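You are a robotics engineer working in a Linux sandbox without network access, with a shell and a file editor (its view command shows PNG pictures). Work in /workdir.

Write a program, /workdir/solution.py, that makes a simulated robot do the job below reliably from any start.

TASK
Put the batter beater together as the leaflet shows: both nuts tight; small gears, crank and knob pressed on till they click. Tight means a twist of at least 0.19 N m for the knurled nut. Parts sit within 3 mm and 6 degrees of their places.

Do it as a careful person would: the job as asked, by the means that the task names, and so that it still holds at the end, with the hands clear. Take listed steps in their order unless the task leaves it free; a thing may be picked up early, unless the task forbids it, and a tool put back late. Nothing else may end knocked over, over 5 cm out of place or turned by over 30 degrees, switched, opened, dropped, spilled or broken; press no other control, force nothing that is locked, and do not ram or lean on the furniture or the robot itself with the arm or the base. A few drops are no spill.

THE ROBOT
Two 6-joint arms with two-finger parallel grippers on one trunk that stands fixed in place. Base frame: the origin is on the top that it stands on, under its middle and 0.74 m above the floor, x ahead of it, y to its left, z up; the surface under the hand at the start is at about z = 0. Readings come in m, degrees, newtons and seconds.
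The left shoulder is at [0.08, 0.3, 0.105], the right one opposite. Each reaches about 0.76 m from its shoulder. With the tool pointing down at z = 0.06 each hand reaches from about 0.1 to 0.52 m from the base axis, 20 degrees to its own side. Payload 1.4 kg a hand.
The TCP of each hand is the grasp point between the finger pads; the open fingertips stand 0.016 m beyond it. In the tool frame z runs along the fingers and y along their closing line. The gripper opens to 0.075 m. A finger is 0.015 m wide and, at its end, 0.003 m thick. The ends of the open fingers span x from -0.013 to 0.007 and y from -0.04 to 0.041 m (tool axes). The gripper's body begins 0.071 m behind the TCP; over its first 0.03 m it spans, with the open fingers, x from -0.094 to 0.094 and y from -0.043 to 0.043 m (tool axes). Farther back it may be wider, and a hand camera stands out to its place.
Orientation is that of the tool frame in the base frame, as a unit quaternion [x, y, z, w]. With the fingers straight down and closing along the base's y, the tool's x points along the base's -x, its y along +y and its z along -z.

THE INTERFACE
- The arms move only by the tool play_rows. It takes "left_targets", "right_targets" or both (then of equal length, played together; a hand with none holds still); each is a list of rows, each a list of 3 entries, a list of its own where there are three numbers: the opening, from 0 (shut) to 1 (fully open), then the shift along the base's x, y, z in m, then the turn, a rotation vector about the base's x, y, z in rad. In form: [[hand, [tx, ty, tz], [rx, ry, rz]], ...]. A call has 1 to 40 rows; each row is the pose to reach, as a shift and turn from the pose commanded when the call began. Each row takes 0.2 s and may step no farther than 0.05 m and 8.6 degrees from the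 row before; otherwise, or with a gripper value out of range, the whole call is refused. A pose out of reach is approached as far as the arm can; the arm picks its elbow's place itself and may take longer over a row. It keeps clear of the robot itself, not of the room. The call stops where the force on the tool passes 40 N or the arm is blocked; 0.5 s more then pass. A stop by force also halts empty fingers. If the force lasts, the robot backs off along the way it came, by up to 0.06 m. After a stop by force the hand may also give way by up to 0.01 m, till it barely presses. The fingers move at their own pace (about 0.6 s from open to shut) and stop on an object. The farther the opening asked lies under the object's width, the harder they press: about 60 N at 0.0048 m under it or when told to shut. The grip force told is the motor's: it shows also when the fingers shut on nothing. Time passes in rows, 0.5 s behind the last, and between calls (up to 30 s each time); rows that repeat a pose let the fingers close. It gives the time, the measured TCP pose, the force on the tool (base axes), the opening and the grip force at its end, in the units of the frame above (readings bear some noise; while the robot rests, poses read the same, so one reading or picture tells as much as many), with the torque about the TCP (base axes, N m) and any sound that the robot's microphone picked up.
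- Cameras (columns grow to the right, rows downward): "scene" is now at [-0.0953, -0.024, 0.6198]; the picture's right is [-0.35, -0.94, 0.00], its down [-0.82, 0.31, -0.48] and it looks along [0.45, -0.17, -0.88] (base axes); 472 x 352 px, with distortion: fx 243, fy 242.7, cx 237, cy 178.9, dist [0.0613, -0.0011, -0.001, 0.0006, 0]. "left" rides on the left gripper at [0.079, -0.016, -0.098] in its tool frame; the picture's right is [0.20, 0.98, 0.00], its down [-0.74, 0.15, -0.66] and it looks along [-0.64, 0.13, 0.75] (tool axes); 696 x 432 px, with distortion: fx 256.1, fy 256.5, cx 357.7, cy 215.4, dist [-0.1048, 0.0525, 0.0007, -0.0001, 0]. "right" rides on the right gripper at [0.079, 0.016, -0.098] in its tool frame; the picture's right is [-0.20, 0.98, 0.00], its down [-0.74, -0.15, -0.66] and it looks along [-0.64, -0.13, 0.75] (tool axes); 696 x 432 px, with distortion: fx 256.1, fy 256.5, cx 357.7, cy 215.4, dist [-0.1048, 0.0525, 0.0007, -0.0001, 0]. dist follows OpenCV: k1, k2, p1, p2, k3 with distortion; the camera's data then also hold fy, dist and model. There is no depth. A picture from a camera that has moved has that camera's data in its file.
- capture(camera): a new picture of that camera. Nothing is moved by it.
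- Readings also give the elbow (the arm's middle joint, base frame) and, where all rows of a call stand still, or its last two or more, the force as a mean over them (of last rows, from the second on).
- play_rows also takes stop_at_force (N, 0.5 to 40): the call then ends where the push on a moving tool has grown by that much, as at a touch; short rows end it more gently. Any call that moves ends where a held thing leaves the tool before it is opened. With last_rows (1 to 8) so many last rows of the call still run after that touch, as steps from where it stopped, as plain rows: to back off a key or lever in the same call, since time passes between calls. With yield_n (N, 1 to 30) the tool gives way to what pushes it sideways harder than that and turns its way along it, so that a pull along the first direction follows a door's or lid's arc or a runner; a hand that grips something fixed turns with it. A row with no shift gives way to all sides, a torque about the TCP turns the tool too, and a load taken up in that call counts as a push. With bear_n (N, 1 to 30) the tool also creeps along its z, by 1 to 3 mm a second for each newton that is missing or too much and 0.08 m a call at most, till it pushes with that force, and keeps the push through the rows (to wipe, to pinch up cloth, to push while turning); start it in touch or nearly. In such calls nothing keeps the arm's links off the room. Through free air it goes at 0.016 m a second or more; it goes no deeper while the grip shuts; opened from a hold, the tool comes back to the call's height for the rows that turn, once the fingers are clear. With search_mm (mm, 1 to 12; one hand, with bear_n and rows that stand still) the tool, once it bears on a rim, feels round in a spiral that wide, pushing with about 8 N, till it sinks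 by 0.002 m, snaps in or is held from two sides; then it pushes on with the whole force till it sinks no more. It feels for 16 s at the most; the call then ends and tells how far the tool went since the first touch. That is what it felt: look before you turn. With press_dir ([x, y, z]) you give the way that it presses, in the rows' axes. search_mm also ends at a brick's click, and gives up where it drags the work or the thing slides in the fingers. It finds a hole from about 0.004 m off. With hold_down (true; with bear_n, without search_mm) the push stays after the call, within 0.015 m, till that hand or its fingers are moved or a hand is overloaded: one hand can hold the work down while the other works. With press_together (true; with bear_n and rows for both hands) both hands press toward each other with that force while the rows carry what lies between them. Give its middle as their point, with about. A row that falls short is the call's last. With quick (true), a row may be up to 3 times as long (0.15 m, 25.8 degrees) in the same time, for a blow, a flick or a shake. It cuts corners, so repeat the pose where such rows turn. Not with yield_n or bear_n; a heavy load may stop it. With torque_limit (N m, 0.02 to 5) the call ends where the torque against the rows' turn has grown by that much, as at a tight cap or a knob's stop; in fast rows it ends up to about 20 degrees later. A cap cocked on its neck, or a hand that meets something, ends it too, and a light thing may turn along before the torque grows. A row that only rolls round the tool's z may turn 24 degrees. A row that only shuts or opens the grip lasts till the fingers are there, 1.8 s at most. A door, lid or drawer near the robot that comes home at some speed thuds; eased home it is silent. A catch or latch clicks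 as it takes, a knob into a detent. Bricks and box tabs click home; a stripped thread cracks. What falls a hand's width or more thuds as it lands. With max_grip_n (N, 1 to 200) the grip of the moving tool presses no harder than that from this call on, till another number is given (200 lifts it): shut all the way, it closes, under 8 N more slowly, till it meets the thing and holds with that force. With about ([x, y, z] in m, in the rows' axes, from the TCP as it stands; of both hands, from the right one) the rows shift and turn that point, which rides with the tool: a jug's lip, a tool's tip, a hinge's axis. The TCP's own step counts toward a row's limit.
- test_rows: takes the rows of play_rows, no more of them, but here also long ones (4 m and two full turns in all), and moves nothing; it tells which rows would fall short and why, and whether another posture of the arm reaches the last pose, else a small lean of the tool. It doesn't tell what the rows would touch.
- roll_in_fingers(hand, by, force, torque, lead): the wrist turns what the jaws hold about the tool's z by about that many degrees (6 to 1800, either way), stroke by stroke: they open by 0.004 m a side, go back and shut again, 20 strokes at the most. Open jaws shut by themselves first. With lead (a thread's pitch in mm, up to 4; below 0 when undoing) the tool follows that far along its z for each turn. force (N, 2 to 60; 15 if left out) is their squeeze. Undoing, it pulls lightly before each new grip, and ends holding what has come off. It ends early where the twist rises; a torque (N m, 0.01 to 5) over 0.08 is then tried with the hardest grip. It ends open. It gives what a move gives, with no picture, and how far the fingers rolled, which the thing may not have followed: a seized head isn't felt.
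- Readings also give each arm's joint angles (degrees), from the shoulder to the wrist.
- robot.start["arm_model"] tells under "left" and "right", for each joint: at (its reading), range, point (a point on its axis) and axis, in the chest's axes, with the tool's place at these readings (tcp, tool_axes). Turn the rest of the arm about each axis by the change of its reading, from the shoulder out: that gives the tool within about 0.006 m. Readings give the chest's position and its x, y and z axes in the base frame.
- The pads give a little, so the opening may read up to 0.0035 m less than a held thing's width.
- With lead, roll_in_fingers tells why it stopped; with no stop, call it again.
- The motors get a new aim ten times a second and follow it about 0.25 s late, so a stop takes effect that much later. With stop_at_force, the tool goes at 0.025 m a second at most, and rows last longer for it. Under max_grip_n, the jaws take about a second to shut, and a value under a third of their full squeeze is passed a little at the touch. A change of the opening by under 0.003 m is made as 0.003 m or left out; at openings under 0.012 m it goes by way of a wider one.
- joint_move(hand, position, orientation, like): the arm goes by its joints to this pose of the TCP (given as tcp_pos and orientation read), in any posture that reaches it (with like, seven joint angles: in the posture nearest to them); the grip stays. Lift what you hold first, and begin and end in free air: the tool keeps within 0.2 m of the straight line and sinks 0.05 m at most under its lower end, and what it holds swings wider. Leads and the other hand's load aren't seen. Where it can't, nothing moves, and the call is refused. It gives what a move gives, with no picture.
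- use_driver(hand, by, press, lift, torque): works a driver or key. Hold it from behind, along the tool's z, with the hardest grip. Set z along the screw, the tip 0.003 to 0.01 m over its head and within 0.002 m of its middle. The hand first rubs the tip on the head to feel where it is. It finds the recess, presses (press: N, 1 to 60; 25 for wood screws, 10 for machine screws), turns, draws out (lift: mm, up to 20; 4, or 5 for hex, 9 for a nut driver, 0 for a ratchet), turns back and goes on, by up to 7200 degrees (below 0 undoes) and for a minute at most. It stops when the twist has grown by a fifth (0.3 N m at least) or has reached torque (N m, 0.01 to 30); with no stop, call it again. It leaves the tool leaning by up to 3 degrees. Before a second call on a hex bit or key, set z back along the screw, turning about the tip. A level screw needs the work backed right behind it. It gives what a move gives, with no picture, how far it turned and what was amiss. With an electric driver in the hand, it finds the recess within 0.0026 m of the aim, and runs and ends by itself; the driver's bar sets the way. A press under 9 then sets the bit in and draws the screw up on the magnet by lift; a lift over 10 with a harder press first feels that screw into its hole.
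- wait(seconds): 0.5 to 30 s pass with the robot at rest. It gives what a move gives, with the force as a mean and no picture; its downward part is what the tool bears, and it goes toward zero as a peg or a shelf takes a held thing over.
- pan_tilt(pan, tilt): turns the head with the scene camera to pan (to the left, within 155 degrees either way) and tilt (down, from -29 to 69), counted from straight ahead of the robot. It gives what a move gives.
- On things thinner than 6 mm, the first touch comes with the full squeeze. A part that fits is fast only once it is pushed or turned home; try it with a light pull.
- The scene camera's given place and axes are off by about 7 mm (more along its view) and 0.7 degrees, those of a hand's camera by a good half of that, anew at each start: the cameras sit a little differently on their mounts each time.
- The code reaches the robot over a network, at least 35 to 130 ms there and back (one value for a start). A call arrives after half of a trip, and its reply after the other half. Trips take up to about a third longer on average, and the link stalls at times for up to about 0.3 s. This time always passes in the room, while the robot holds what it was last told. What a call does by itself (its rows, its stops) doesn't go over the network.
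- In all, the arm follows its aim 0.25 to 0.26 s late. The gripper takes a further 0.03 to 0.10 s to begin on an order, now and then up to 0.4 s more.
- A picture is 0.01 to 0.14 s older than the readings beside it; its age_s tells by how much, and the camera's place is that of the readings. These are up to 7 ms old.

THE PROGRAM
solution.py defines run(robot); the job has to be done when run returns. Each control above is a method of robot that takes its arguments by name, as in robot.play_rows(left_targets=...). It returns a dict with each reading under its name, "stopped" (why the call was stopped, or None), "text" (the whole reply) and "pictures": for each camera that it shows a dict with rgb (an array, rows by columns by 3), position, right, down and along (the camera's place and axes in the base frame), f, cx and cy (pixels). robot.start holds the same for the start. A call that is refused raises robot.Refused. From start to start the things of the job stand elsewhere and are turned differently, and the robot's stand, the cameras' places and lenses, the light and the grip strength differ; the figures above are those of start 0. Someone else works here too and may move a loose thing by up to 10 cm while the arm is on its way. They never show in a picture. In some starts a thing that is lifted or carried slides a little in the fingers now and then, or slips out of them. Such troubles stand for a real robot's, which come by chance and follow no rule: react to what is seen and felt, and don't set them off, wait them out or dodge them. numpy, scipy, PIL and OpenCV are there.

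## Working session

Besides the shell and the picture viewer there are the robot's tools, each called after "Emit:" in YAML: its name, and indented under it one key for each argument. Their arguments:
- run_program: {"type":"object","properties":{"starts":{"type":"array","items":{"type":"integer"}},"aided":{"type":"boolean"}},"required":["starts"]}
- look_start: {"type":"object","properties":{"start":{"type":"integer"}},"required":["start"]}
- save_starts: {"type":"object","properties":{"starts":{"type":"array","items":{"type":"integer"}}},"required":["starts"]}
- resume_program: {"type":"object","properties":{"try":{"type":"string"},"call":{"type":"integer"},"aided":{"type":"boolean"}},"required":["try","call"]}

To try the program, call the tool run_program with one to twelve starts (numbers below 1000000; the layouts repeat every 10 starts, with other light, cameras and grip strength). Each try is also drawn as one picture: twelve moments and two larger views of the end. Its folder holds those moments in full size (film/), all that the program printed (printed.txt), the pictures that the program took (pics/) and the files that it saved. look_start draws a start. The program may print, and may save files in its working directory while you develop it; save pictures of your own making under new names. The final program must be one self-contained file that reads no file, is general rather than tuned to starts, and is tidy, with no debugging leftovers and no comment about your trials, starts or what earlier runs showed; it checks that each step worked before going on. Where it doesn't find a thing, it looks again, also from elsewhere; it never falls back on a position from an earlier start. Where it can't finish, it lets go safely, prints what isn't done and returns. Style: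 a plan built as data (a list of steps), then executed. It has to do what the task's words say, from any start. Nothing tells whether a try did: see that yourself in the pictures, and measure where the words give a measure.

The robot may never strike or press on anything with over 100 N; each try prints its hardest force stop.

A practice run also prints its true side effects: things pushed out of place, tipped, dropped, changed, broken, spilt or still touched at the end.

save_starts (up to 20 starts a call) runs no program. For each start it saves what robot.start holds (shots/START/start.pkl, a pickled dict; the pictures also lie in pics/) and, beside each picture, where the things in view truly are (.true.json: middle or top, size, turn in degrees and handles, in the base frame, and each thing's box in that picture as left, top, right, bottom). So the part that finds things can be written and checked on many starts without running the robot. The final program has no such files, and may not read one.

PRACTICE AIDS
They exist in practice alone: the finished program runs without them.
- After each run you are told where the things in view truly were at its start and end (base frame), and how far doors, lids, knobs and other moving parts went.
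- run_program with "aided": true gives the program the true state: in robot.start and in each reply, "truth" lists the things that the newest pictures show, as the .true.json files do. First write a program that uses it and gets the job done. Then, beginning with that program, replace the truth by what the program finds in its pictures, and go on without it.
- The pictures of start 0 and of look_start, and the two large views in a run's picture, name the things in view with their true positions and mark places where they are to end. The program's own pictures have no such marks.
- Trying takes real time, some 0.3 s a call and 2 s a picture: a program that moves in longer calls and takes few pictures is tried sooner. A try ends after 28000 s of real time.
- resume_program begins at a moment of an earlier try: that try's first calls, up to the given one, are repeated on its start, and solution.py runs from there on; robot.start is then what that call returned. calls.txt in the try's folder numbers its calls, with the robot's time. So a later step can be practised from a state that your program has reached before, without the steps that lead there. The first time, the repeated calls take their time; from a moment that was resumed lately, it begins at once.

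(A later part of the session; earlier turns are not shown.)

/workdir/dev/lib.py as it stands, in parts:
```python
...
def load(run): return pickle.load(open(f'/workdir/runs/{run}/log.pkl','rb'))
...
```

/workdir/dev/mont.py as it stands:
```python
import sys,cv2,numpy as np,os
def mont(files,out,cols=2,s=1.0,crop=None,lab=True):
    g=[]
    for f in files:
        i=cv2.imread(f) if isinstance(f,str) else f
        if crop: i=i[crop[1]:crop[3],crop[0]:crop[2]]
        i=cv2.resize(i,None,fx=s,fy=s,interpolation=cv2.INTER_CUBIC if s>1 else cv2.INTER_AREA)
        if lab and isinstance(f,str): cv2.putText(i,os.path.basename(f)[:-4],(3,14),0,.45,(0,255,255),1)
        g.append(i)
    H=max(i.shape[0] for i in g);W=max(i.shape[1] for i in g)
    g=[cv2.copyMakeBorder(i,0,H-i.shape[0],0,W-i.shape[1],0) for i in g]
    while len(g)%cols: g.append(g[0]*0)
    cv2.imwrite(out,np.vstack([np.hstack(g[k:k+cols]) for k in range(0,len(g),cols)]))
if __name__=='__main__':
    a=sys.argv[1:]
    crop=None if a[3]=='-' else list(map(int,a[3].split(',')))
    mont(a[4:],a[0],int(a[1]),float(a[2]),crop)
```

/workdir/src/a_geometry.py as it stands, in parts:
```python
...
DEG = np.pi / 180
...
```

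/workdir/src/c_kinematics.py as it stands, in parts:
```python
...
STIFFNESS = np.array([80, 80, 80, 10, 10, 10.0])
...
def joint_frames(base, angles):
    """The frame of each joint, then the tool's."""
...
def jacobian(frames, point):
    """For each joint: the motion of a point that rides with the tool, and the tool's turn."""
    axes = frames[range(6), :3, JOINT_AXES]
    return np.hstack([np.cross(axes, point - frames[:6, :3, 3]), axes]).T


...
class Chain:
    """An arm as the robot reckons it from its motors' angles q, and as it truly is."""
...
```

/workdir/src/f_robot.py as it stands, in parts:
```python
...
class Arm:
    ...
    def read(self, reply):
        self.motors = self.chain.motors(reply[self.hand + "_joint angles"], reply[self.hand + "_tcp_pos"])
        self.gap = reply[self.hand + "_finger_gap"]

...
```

```bash
cd /workdir && cat > /tmp/t.py <<'E'
exec(open('/workdir/dev/lib.py').read())
np.set_printoptions(precision=2,suppress=True,linewidth=250,formatter={'float':lambda v:f'{v:5.2f}'})
D=pickle.load(open(f'runs/010_start0/D.pkl','rb'));c=Chain('right')
L=[];M=[]
for k,(tag,a,q,r) in enumerate(D):
    f=joint_frames(c.base,q);J=jacobian(f,f[6,:3,3]);t=-J.T@np.r_[r['right_contact_force'],r['right_moment']]/STIFFNESS/DEG
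    L.append((a[-1]-q)/DEG);M.append(t)
    if k%12==0 or tag=='centre' or 338<k<350: print(k,tag,'lag',L[-1],'fromF',t,'F',r['right_contact_force'],r.get('right_mean force'))
L=np.array(L);M=np.array(M)
for j in range(6): print(j,np.polyfit(L[:,j],M[:,j],1),np.corrcoef(L[:,j],M[:,j])[0,1])
E
python3 /tmp/t.py
```

```text
0 rest lag [ 0.43  0.03  0.54 -0.23  0.49  0.46] fromF [ 0.22  0.00  0.12  0.70 -0.64  0.04] F [0.8, -0.6, 0.3] [0.26, -0.17, 0.62]
12 ramp0 lag [ 0.35  0.03  0.32 -0.15  0.42  0.16] fromF [-0.05  0.19  0.41  2.11  0.32 -0.17] F [1.1, 0.5, 1.1] None
24 ramp0 lag [ 0.27  0.02  0.11 -0.15  0.39 -0.14] fromF [ 0.16 -0.27 -0.30 -0.93 -0.51  0.06] F [0.0, -0.6, -1.1] None
36 ramp0 lag [-0.06  0.00  0.12 -0.13  0.43 -0.15] fromF [-0.12 -0.02 -0.05 -0.21  0.53 -0.08] F [-0.3, 0.3, -0.2] None
48 ramp0 lag [-0.15 -0.00  0.11 -0.14  0.01 -0.04] fromF [-0.08  0.05 -0.03 -0.50  0.23 -0.09] F [-0.5, 0.2, 0.1] None
58 centre lag [-0.18 -0.03  0.02  0.03 -0.11  0.00] fromF [-0.06  0.01  0.08  0.44  0.27  0.14] F [0.3, 0.2, 0.2] None
60 ramp1 lag [-0.02  0.21  0.01  0.03 -0.03  0.01] fromF [-0.14  0.29  0.62  2.98  0.41 -0.15] F [1.6, 1.0, 1.8] None
72 ramp1 lag [-0.04  0.73 -0.04 -0.11 -0.03  0.01] fromF [-0.16  0.01 -0.25 -1.98  0.66 -0.21] F [-1.5, 0.2, -0.3] None
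84 ramp1 lag [-0.07 -0.27  0.09 -0.19 -0.02  0.00] fromF [-0.04  0.19  0.05 -0.59  0.15 -0.10] F [-0.7, 0.0, 0.6] None
96 ramp1 lag [ 0.08 -0.92  0.22 -0.25  0.11 -0.00] fromF [-0.16 -0.03  0.31  2.40  0.49 -0.06] F [1.6, 1.0, 0.4] None
108 hold1 lag [-0.01 -0.88  0.14 -0.15  0.00 -0.00] fromF [-0.05 -0.04  0.38  3.01  0.32 -0.29] F [2.1, 0.8, 0.5] [1.17, 0.14, 0.67]
109 centre lag [ 0.08 -0.02 -0.14  0.07  0.06  0.01] fromF [ 0.26 -0.02  0.02  0.40 -1.00  0.35] F [0.5, -0.9, -0.1] None
120 ramp2 lag [ 0.14  0.03 -0.19  0.17  0.08  0.00] fromF [ 0.12  0.06  0.09  0.35 -0.43  0.11] F [0.3, -0.4, 0.3] None
132 ramp2 lag [ 0.24 -0.02  0.01  0.01  0.18  0.10] fromF [ 0.10 -0.19 -0.26 -0.78 -0.44 -0.03] F [-0.3, -0.4, -1.0] None
144 ramp2 lag [ 0.17 -0.01 -0.36  0.07  0.07  0.01] fromF [ 0.07  0.09  0.09  0.31 -0.07  0.05] F [0.1, -0.3, 0.3] None
156 ramp2 lag [ 0.23  0.04 -0.90  0.23  0.19  0.00] fromF [-0.19 -0.15  0.06  1.11  0.72 -0.10] F [0.9, 0.9, -0.2] None
160 centre lag [ 0.06  0.02 -0.05  0.05  0.02  0.10] fromF [-0.12  0.08  0.47  3.15  0.48 -0.22] F [1.9, 1.0, 0.9] None
168 ramp3 lag [ 0.15  0.03 -0.33  0.91  0.02  0.09] fromF [-0.08  0.20  0.33  1.56  0.30 -0.15] F [0.6, 0.5, 0.9] None
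180 hold3 lag [-0.07  0.04 -0.47  0.57 -0.11  0.00] fromF [-0.10  0.04 -0.03 -0.39  0.39 -0.17] F [-0.5, 0.3, 0.0] [0.18, 0.13, -0.33]
192 ramp3 lag [ 0.03  0.03 -0.39 -0.47 -0.01  0.00] fromF [-0.07  0.05  0.12  0.81  0.28 -0.22] F [0.3, 0.4, 0.2] None
204 ramp3 lag [ 0.01 -0.01 -0.31 -0.70 -0.00  0.00] fromF [ 0.06 -0.29 -0.47 -2.08 -0.25 -0.01] F [-0.9, -0.4, -1.4] None
211 centre lag [ 0.07 -0.00 -0.13  0.07  0.01  0.10] fromF [ 0.10  0.25  0.08 -0.63 -0.52 -0.03] F [-0.8, -0.5, 0.7] None
216 ramp4 lag [ 0.08  0.01 -0.37  0.23  0.51 -0.00] fromF [ 0.08  0.19  0.56  3.20 -0.35  0.17] F [2.0, 0.2, 1.3] None
228 ramp4 lag [-0.08  0.01 -0.36  0.23  0.48 -0.01] fromF [-0.07 -0.00  0.18  1.44  0.53 -0.11] F [0.9, 0.4, 0.2] None
240 ramp4 lag [ 0.01  0.03 -0.35  0.23 -0.16 -0.01] fromF [ 0.19 -0.05  0.11  0.95 -0.96  0.45] F [1.0, -0.5, 0.1] None
252 ramp4 lag [ 0.07  0.09 -0.44  0.26 -0.33  0.10] fromF [ 0.04  0.04  0.25  1.62 -0.26 -0.07] F [1.1, 0.2, 0.5] None
262 centre lag [ 0.13  0.00 -0.14 -0.03 -0.01  0.00] fromF [ 0.07  0.22  0.42  2.00 -0.40 -0.01] F [1.1, 0.1, 1.2] None
264 ramp5 lag [ 0.11  0.03 -0.18 -0.00 -0.01  0.24] fromF [-0.04  0.02  0.15  0.93  0.05  0.02] F [0.6, 0.3, 0.3] None
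276 ramp5 lag [ 0.12 -0.01 -0.27  0.03 -0.01  0.48] fromF [ 0.07 -0.08  0.12  1.41 -0.41  0.23] F [1.1, 0.0, -0.1] None
288 ramp5 lag [-0.02  0.00 -0.38  0.02 -0.09 -0.14] fromF [ 0.18 -0.12  0.27  2.44 -0.66  0.33] F [2.2, -0.2, 0.2] None
300 ramp5 lag [ 0.10  0.02 -0.37  0.02  0.00 -0.28] fromF [-0.09 -0.20 -0.26 -0.89  0.25 -0.15] F [-0.4, 0.3, -0.9] None
312 hold5 lag [ 0.13  0.05 -0.36  0.01 -0.02 -0.16] fromF [-0.09  0.03  0.07  0.36  0.36 -0.34] F [0.1, 0.5, 0.2] [0.32, 0.16, 0.21]
313 centre lag [ 0.07  0.03 -0.20  0.08  0.01 -0.00] fromF [-0.25  0.05  0.25  1.76  0.99 -0.37] F [0.8, 1.2, 0.4] None
324 pulse0 lag [-0.09  0.05 -0.22  0.05 -0.01  0.10] fromF [-0.31  0.21  0.51  2.74  1.07 -0.34] F [1.3, 1.5, 1.2] None
336 pulse1 lag [ 0.12 -0.13 -0.17  0.05  0.09  0.10] fromF [-0.04 -0.28 -0.07  1.18 -0.02 -0.39] F [1.0, 0.6, -1.1] None
339 pulse2 lag [-0.13 -0.01 -0.08  0.02 -0.09 -0.00] fromF [-0.03  0.19  0.29  1.11  0.07 -0.12] F [0.5, 0.3, 0.9] None
340 pulse2 lag [ 0.06  0.06 -0.94  0.29  0.07  0.01] fromF [ 0.04 -0.03  0.28  1.96 -0.15 -0.01] F [1.6, 0.2, 0.3] None
341 pulse2 lag [ 0.01  0.01 -0.31  0.18 -0.06 -0.01] fromF [ 0.08  0.23  0.64  3.45 -0.47  0.24] F [2.2, 0.1, 1.3] None
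342 pulse2 lag [ 0.08  0.00 -0.98  0.22 -0.04  0.01] fromF [ 0.16 -0.09 -0.02  0.30 -0.49  0.21] F [0.5, -0.6, -0.3] None
343 pulse2 lag [ 0.13 -0.03 -0.18  0.03  0.08  0.00] fromF [-0.09 -0.04  0.37  2.82  0.41 -0.35] F [2.0, 0.9, 0.2] None
344 pulse2 lag [ 0.08 -0.01 -0.96  0.05  0.01 -0.00] fromF [-0.02 -0.09 -0.20 -0.89  0.07 -0.07] F [-0.6, 0.0, -0.5] None
345 pulse2 lag [ 0.07  0.03 -0.07  0.00  0.01  0.10] fromF [-0.08  0.28  0.62  2.85  0.21  0.09] F [1.7, 0.6, 1.5] None
346 pulse2 lag [ 0.07 -0.01 -0.93 -0.01 -0.08 -0.00] fromF [-0.02 -0.37 -0.48 -1.39  0.35 -0.22] F [-0.6, 0.0, -1.7] None
347 pulse2 lag [ 0.13  0.02 -0.04  0.04  0.09  0.00] fromF [-0.06 -0.05  0.40  3.12 -0.01  0.08] F [2.3, 0.7, 0.1] None
348 pulse2 lag [ 0.03 -0.02 -1.07  0.05 -0.02  0.00] fromF [-0.13 -0.18 -0.35 -1.62  0.51 -0.42] F [-1.0, 0.5, -0.8] None
349 pulse2 lag [ 0.04  0.01 -0.16  0.33 -0.07 -0.01] fromF [ 0.18 -0.06 -0.13 -0.61 -0.50  0.08] F [-0.2, -0.8, -0.3] None
360 pulse3 lag [ 0.16 -0.00  0.01 -0.39 -0.13  0.01] fromF [-0.05  0.06  0.08  0.22  0.23  0.16] F [0.1, 0.1, 0.3] None
372 pulse4 lag [ 0.01  0.01 -0.21  0.09 -0.30  0.10] fromF [ 0.03 -0.00  0.48  3.17 -0.15 -0.16] F [2.5, 0.4, 0.3] None
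384 pulse5 lag [ 0.10  0.01 -0.18  0.01  0.10  0.00] fromF [-0.14 -0.03  0.03  0.63  0.45 -0.21] F [0.2, 0.7, -0.3] None
0 [ 0.17 -0.03] 0.17302018695365043
1 [ 0.05  0.02] 0.06760555255961186
2 [ 0.05  0.09] 0.05245020386089645
3 [ 1.21  0.44] 0.18477388893885838
4 [-0.09  0.07] -0.04291073104749907
5 [ 0.18 -0.04] 0.15450069445867068
```

```bash
cd /workdir; wc -l src/*.py dev/*.py
```

```text
    91 src/a_geometry.py
   230 src/b1_solids.py
    76 src/b2_shapes.py
   143 src/c_kinematics.py
   249 src/d_vision.py
   139 src/e_calibration.py
   154 src/f_robot.py
   173 src/g_room.py
   221 src/h_finding.py
   188 src/i_planning.py
    69 src/j_looking.py
   190 src/k_job.py
    31 src/l_plan.py
    13 dev/an10.py
    14 dev/an4.py
     5 dev/an9.py
    36 dev/anchor.py
    44 dev/ba.py
    57 dev/base0.py
    19 dev/busy.py
     8 dev/cal8.py
    16 dev/cam0.py
    10 dev/clut.py
    31 dev/col.py
    33 dev/cover.py
    32 dev/det1.py
    16 dev/det2.py
    13 dev/det3.py
    24 dev/ex1.py
    29 dev/ex2.py
    30 dev/ex3.py
    24 dev/ex4.py
    12 dev/ex5.py
    40 dev/ex6.py
    28 dev/ex7.py
    20 dev/ex8.py
    14 dev/families.py
    43 dev/fitfinger.py
    23 dev/fitk.py
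    46 dev/fitk2.py
    29 dev/fitk3.py
    25 dev/fitk4.py
    43 dev/fitshape.py
    13 dev/gauge.py
    78 dev/harness.py
    33 dev/kin.py
    94 dev/lib.py
    17 dev/mont.py
    25 dev/plan1.py
    20 dev/plan2.py
     8 dev/prep0.py
    55 dev/sfm.py
    15 dev/show.py
    11 dev/showfit.py
    11 dev/sv.py
    12 dev/zoom.py
  3123 total
```

```bash
cd /workdir; cat src/a_geometry.py src/c_kinematics.py src/f_robot.py
```

```text
"""Puts the batter beater together as its leaflet shows.

The arms are first calibrated from their own pictures. Every part has a small solid model whose
outline is fitted to the pictures; one hand carries a part while the other hand's camera watches.
Lengths are in metres and angles in radians unless a name or a comment says otherwise.
"""
import functools
import itertools

import cv2
import numpy as np
from scipy import ndimage
from scipy.sparse.csgraph import dijkstra
from scipy.spatial import ConvexHull, cKDTree
from scipy.spatial.distance import cdist
from scipy.spatial.transform import Rotation

MM = 0.001
DEG = np.pi / 180
X, Y, Z = np.eye(3)
HANDS = ("left", "right")


class Trouble(Exception):
    """A step did not work out; the text says why."""


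# ---------------------------------------------------------------- geometry

def unit(v):
    return v / np.maximum(np.linalg.norm(v, axis=-1, keepdims=True), 1e-12)


def shift(x, y=None, z=None):
    """The pose that only translates, by a vector or by three numbers."""
    pose = np.eye(4)
    pose[:3, 3] = x if y is None else (x, y, z)
    return pose


def turn(vector):
    """The pose that only rotates, by a rotation vector."""
    pose = np.eye(4)
    pose[:3, :3] = cv2.Rodrigues(np.asarray(vector, float))[0]
    return pose


def turns(axis, angles):
    """Rotations about coordinate axis 0, 1 or 2 as a stack of poses."""
    angles = np.asarray(angles, float)
    poses = np.broadcast_to(np.eye(4), angles.shape + (4, 4)).copy()
    i, j = (axis + 1) % 3, (axis + 2) % 3
    poses[..., i, i] = poses[..., j, j] = np.cos(angles)
    poses[..., j, i] = np.sin(angles)
    poses[..., i, j] = -poses[..., j, i]
    return poses


def inv(pose):
    return np.linalg.inv(pose)


def carry(pose, points):
    """Points given in a frame, expressed in that frame's parent."""
    points = np.asarray(points, float)
    origin = pose[..., None, :3, 3] if points.ndim > 1 else pose[..., :3, 3]
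    return points @ pose[..., :3, :3].swapaxes(-1, -2) + origin


def rotation_of(pose):
    return Rotation.from_matrix(pose[..., :3, :3]).as_rotvec()


def angle_between(a, b):
    return np.arccos(np.clip(np.sum(unit(a) * unit(b), axis=-1), -1, 1))


def heading(vector):
    return np.arctan2(vector[..., 1], vector[..., 0])


def wrap(angle):
    return (angle + np.pi) % (2 * np.pi) - np.pi


def adjoint(pose):
    """Maps a twist (shift, then turn) in a frame to the twist in its parent."""
    result = np.zeros((6, 6))
    result[:3, :3] = result[3:, 3:] = pose[:3, :3]
    result[:3, 3:] = np.cross(pose[:3, 3], pose[:3, :3].T).T
    return result


# ---------------------------------------------------------------- kinematics

JOINT_AXES = (2, 1, 1, 1, 0, 2)
LINKS = (shift(0.02, 0, 0), shift(0, 0, 0.264), shift(-0.06, 0, 0.245), shift(0, 0, 0.074), np.eye(4),
         shift(0.044, 0, 0.1663))
LOWEST = np.array([-140, -88, 2, -88, -88, -118]) * DEG
HIGHEST = np.array([140, 118, 175, 88, 88, 118]) * DEG
REACHES = np.array([0.45, 0.45, 0.4, 0.25, 0.18, 0.12])
STIFFNESS = np.array([80, 80, 80, 10, 10, 10.0])
FRICTION = np.array([0.2, 0.5, 0.45, 0.6, 0.45, 0.35]) * DEG
BACKLASH = np.array([0.13, 0.03, 0.02, 0.03, 0.04, 0.04]) * DEG
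PLAY = np.array([0.07, 0.06, 0.06, 0.07, 0.08, 0.08]) * DEG
SAG = np.array([0, 0.03, 0.08, 0.2, 0.58, 0]) * DEG
MASSES = ((1.2, 1, (0, 0, 0.13)), (0.9, 2, (-0.04, 0, 0.17)), (0.45, 3, (0, 0, 0.06)), (0.9, 5, (0.01, 0, 0.056)))
CAMERA_TURN = {"left": (-34.35, -27.97, 74.72), "right": (-29.49, -36.25, 96.84)}
LIMBS = ((0, (-0.04, -0.04, -0.105), (0.055, 0.04, 0.04)), (1, (-0.036, -0.05, -0.03), (0.036, 0.05, 0.1)),
         (1, (-0.033, -0.04, 0.1), (0.033, 0.04, 0.3)), (2, (-0.095, -0.036, -0.03), (0.0, 0.036, 0.06)),
         (2, (-0.092, -0.036, 0.06), (-0.028, 0.036, 0.275)), (3, (-0.035, -0.036, -0.03), (0.06, 0.036, 0.11)))


def joint_frames(base, angles):
    """The frame of each joint, then the tool's."""
    pose, frames = base, []
    for joint, (axis, link) in enumerate(zip(JOINT_AXES, LINKS)):
        frames.append(pose @ turns(axis, angles[..., joint]))
        pose = frames[-1] @ link
    return np.stack(frames + [pose], axis=-3)


def joint_angles(base, poses):
    """The joint angles that reach tool poses; not a number where the arm is too short."""
    wrist = inv(base) @ poses @ inv(LINKS[5])
    swing = heading(wrist[..., :3, 3])
    wrist = turns(2, -swing) @ wrist
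    pitch = np.arctan2(wrist[..., 0, 2], wrist[..., 2, 2]) % (2 * np.pi)
    lean = -np.arcsin(np.clip(wrist[..., 1, 2], -1, 1))
    roll = np.arctan2(wrist[..., 1, 0], wrist[..., 1, 1])
    out = wrist[..., 0, 3] - LINKS[0][0, 3] - LINKS[3][2, 3] * np.sin(pitch)
    up = wrist[..., 2, 3] - LINKS[3][2, 3] * np.cos(pitch)
    upper, fore = LINKS[1][2, 3], np.linalg.norm(LINKS[2][:3, 3])
    with np.errstate(invalid="ignore"):
        bend = np.arccos((out ** 2 + up ** 2 - upper ** 2 - fore ** 2) / (2 * upper * fore))
    shoulder = wrap(np.arctan2(out, up) - np.arctan2(fore * np.sin(bend), upper + fore * np.cos(bend)))
    elbow = bend - np.arctan2(LINKS[2][0, 3], LINKS[2][2, 3])
    return np.stack([swing, shoulder, elbow, wrap(pitch - shoulder - elbow), lean, roll], axis=-1)


def jacobian(frames, point):
    """For each joint: the motion of a point that rides with the tool, and the tool's turn."""
    axes = frames[range(6), :3, JOINT_AXES]
    return np.hstack([np.cross(axes, point - frames[:6, :3, 3]), axes]).T


def gravity(q):
    """Torque of the arm's own weight at each joint."""
    frames = joint_frames(np.eye(4), q)
    torque = np.zeros(q.shape)
    for mass, link, middle in MASSES:
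        middle = carry(frames[..., link, :, :], middle)
        for joint in range(1, link + 1):
            frame = frames[..., joint, :3, :]
            moment = np.cross(middle - frame[..., 3], -9.81 * mass * Z)
            torque[..., joint] += np.sum(moment * frame[..., JOINT_AXES[joint]], axis=-1)
    return torque


def slack(q):
    """Angle left to the nearest joint limit or to a straight elbow; negative where out of reach."""
    left = np.minimum(np.minimum(q - LOWEST, HIGHEST - q).min(axis=-1), (q[..., 2] - 24 * DEG) / 2)
    return np.nan_to_num(left, nan=-1.0)


class Chain:
    """An arm as the robot reckons it from its motors' angles q, and as it truly is."""

    def __init__(self, hand):
        self.side = 1 if hand == "left" else -1
        self.base = self.read_base = shift(0.06, 0.3 * self.side, 0.105)
        self.mount = self.read_mount = turn(np.array(CAMERA_TURN[hand]) * DEG) @ shift(0, 0.00374, -0.1265)
        self.offsets, self.sag, self.trim = np.zeros(6), SAG, np.zeros(6)

    def motors(self, angles, place):
        """The motors' angles from a reading's seven rounded angles and its place of the tool."""
        q = (np.delete(angles, 2) - [0, 0, 0, 0, 90, 0]) * [-self.side, 1, 1, 1, -self.side, -self.side] * DEG
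        frames = joint_frames(self.read_base, q)
        moves = jacobian(frames, frames[6, :3, 3])[:3]
        return q + moves.T @ np.linalg.solve(moves @ moves.T + 0.005 * np.eye(3), place - frames[6, :3, 3])

    def read_pose(self, q):
        return joint_frames(self.read_base, q)[..., 6, :, :]

    def true_angles(self, q):
        return q + self.offsets + self.trim + self.sag * gravity(q)

    def frames(self, q):
        return joint_frames(self.base, self.true_angles(q))

    def tool(self, q):
        return self.frames(q)[..., 6, :, :]

    def solve(self, poses):
        """The motors' angles that truly reach tool poses."""
        q = joint_angles(self.base, poses) - self.offsets - self.trim
        return q - self.sag * gravity(q)

    def reach(self, poses):
        """Like solve, but the tool leans outward about its tip where the wrist cannot bend far enough."""
        for _ in range(4):
            q = self.solve(poses)
            excess = np.clip(np.nan_to_num(q[..., 3] - HIGHEST[3] + 1.5 * DEG), 0, 1)
            swing, tips = turns(2, np.nan_to_num(q[..., 0])), poses[..., :3, 3]
            poses = swing @ turns(1, -0.8 * excess) @ swing.swapaxes(-1, -2) @ poses
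            poses[..., :3, 3] = tips
        return q


LIMB_SOLIDS = [(link, hull(box_corners(low, high))) for link, low, high in LIMBS]
LIMB_SPHERES = [(link, fill(low, high)) for link, low, high in LIMBS]
CAMERA_SOLID = hull(box_corners((-0.016, -0.016, -0.03), (0.016, 0.016, -0.002)))


def robot_solids(chains, picture):
    """Solids that cover both arms as they stood for a picture, but not the camera that took it."""
    solids = []
    for hand, chain in chains.items():
        frames = chain.frames(picture.joints[hand])
        tool = picture.pose @ inv(chain.mount) if hand == picture.camera else frames[6]
        solids += list(moved_solids(gripper(picture.gaps[hand]).solids, tool))
        solids += [moved_solids(solid, frames[link]) for link, solid in LIMB_SOLIDS]
        if hand != picture.camera:
            solids.append(moved_solids(CAMERA_SOLID, tool @ chain.mount))
    return np.array(solids)


def arm_spheres(chain, q, gap):
    """Middles and radii of spheres that cover an arm, and the link that each belongs to."""
    frames = chain.frames(q)
    groups = LIMB_SPHERES + [(6, gripper(gap).spheres)]
    middles = np.concatenate([carry(frames[..., link, :, :], spheres[:, :3]) for link, spheres in groups], axis=-2)
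    return (middles, np.concatenate([spheres[:, 3] for _, spheres in groups]),
            np.concatenate([np.full(len(spheres), link) for link, spheres in groups]))


# ---------------------------------------------------------------- driving the robot

WIDEST = 0.075
STICKING = FRICTION + BACKLASH
SCATTER = 0.1 * DEG
JOINT_SETS = [np.array(chosen) for chosen in itertools.product((False, True), repeat=6)]


class Arm:
    """One arm: where its motors are, where they were told to go, and what it holds."""

    def __init__(self, rig, hand):
        self.rig, self.hand, self.chain = rig, hand, Chain(hand)
        self.load = self.grasp = None
        self.opening, self.bias = 1.0, np.array([0, 0.15, 0, 0, 0, 0]) * DEG
        self.read(rig.robot.start)
        self.aim = self.motors
        self.lens = Picture(hand, rig.robot.start["pictures"][hand])
        self.camera_drift = carry(self.lens.pose, inv(self.chain.read_mount)[:3, 3]) - rig.robot.start[hand + "_tcp_pos"]

    def read(self, reply):
        self.motors = self.chain.motors(reply[self.hand + "_joint angles"], reply[self.hand + "_tcp_pos"])
        self.gap = reply[self.hand + "_finger_gap"]

    @property
    def q(self):
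        """The motors' angles less the gears' backlash."""
        return self.motors - BACKLASH * np.tanh((self.aim - self.motors) / (0.1 * DEG))

    @property
    def tool(self):
        return self.chain.tool(self.q)

    def mirrored(self, degrees):
        """This arm's joint vector for one that is given for the right arm."""
        return np.array(degrees) * DEG * np.where([1, 0, 0, 0, 1, 1], -self.chain.side, 1)

    def strain(self, q, point, force, torque=(0, 0, 0)):
        """How far the motors must be aimed beyond q to exert a force at a point of the tool's frame, and a torque."""
        frames = self.chain.frames(q)
        return jacobian(frames, carry(frames[6], point)).T @ np.r_[force, torque] / STIFFNESS

    def droop(self, q):
        """How far the joints hang behind their aim from the load, apart from friction."""
        if not self.load:
            return self.bias
        return self.bias + self.strain(q, carry(self.load.grip, self.load.shape.middle), PARTS[self.load.kind].weight * Z)

    def rows_through(self, path, pace):
        """Joint vectors along a path, close enough together to be rows."""
        aims = [self.aim]
        for end in path:
            start = aims[-1]
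            poses = self.chain.read_pose(np.linspace(start, end, 9))
            steps = np.linalg.norm(np.diff(poses[:, :3, 3], axis=0), axis=1) / 0.047
            swings = np.linalg.norm(rotation_of(inv(poses[:-1]) @ poses[1:]), axis=1) / (8.2 * DEG)
            count = 8 * max(steps.max(), swings.max(), np.abs(end - start).max() / (80 * DEG)) / pace
            aims += list(np.linspace(start, end, 2 + int(count))[1:])
        return aims[1:]

    def play(self, path, pace=1.0, **options):
        """Aims the motors at one joint vector after another."""
        aims = self.rows_through(path, pace)
        for first in range(0, len(aims), 40):
            start, some = self.chain.read_pose(self.aim), np.array(aims[first:first + 40])
            rows = [[self.opening, (pose[:3, 3] - start[:3, 3]).tolist(), rotation_of(pose @ inv(start)).tolist()]
                    for pose in self.chain.read_pose(some)]
            stopped = self.rig.call("play_rows", **{self.hand + "_targets": rows}, **options)["stopped"]
            self.aim = self.motors if stopped else some[-1]
            if stopped:
                raise Trouble(f"the {self.hand} arm was stopped: {stopped}")

    def move(self, path, pace=1.0, free=True):
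        """Takes the joints through a path, leading each by its friction; in free air this also learns their bias."""
        aims, last, sense = [], self.q, np.zeros(6)
        lead = np.clip(self.aim - last - self.droop(last), -STICKING, STICKING)
        for q in path:
            sense = np.sign(q - last) * (np.abs(q - last) > 0.02 * DEG)
            lead, last = np.where(sense == 0, lead, sense * STICKING), q
            aims.append(q + lead + self.droop(q))
        self.play(aims, pace)
        if free:
            self.bias = self.bias + 0.6 * np.abs(sense) * np.clip(last - self.q, -0.6 * DEG, 0.6 * DEG)

    def line(self, pose, stride=0.012, free=True):
        """Moves the tool straight to a pose, by about a stride in each row."""
        start = self.tool
        step, swing = pose[:3, 3] - start[:3, 3], rotation_of(inv(start) @ pose)
        count = 1 + int((np.linalg.norm(step) + 0.1 * np.linalg.norm(swing)) / stride)
        path = self.chain.reach(np.array([shift(share * step) @ start @ turn(share * swing)
                                          for share in np.arange(1, count + 1) / count]))
        if (slack(path) < 0).any():
            raise Trouble(f"the {self.hand} arm cannot go straight to where it is needed")
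        self.move(path, free=free)

    def settle(self, pose, point, lever, tolerance):
        """Brings a point of the tool's frame to where the pose has it, moving as few joints as will do.

        The tool's turn counts as if at the end of the lever; the height counts half.
        """
        weights = np.array([1, 1, 0.5, lever, lever, lever])
        for _ in range(6):
            frames = self.chain.frames(self.q)
            here = carry(frames[6], point)
            error = weights * np.r_[carry(pose, point) - here, rotation_of(pose @ inv(frames[6]))]
            if np.linalg.norm(error) < tolerance:
                return
            moves, options = weights[:, None] * jacobian(frames, here), []
            for chosen in JOINT_SETS[1:]:
                step = np.zeros(6)
                step[chosen] = np.linalg.solve(moves[:, chosen].T @ moves[:, chosen] + 1e-5 * np.eye(chosen.sum()),
                                               moves[:, chosen].T @ error)
                options.append((np.sum((moves @ step - error) ** 2) + 0.3 * np.sum((SCATTER * moves[:, chosen]) ** 2), step))
            self.move([self.q + min(options, key=lambda option: option[0])[1]])

    def set_gap(self, gap):
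        self.opening = float(np.clip(gap / WIDEST, 0, 1))
        self.play([self.aim] * 2)


class Rig:
    """The robot with its two arms and its cameras."""

    def __init__(self, robot):
        self.robot, self.heard = robot, ""
        self.arms = {hand: Arm(self, hand) for hand in HANDS}
        self.chains = {hand: arm.chain for hand, arm in self.arms.items()}

    def call(self, control, **arguments):
        try:
            reply = getattr(self.robot, control)(**arguments)
        except self.robot.Refused as refusal:
            raise Trouble(f"the robot refused {control}: {refusal}") from refusal
        self.heard += reply["text"]
        for arm in self.arms.values():
            if arm.hand + "_tcp_pos" in reply:
                arm.read(reply)
        return reply

    def other(self, arm):
        return next(other for other in self.arms.values() if other is not arm)

    def capture(self, camera):
        picture = Picture(camera, self.call("capture", camera=camera)["pictures"][camera])
        if camera in HANDS:
            arm = self.arms[camera]
            arm.motors = joint_angles(arm.chain.read_base, shift(-arm.camera_drift) @ picture.pose @ inv(arm.chain.read_mount))
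            picture.pose = arm.tool @ arm.chain.mount
        picture.joints = {hand: arm.q for hand, arm in self.arms.items()}
        picture.gaps = {hand: arm.gap for hand, arm in self.arms.items()}
        picture.blockers = robot_solids(self.chains, picture)
        return picture
```

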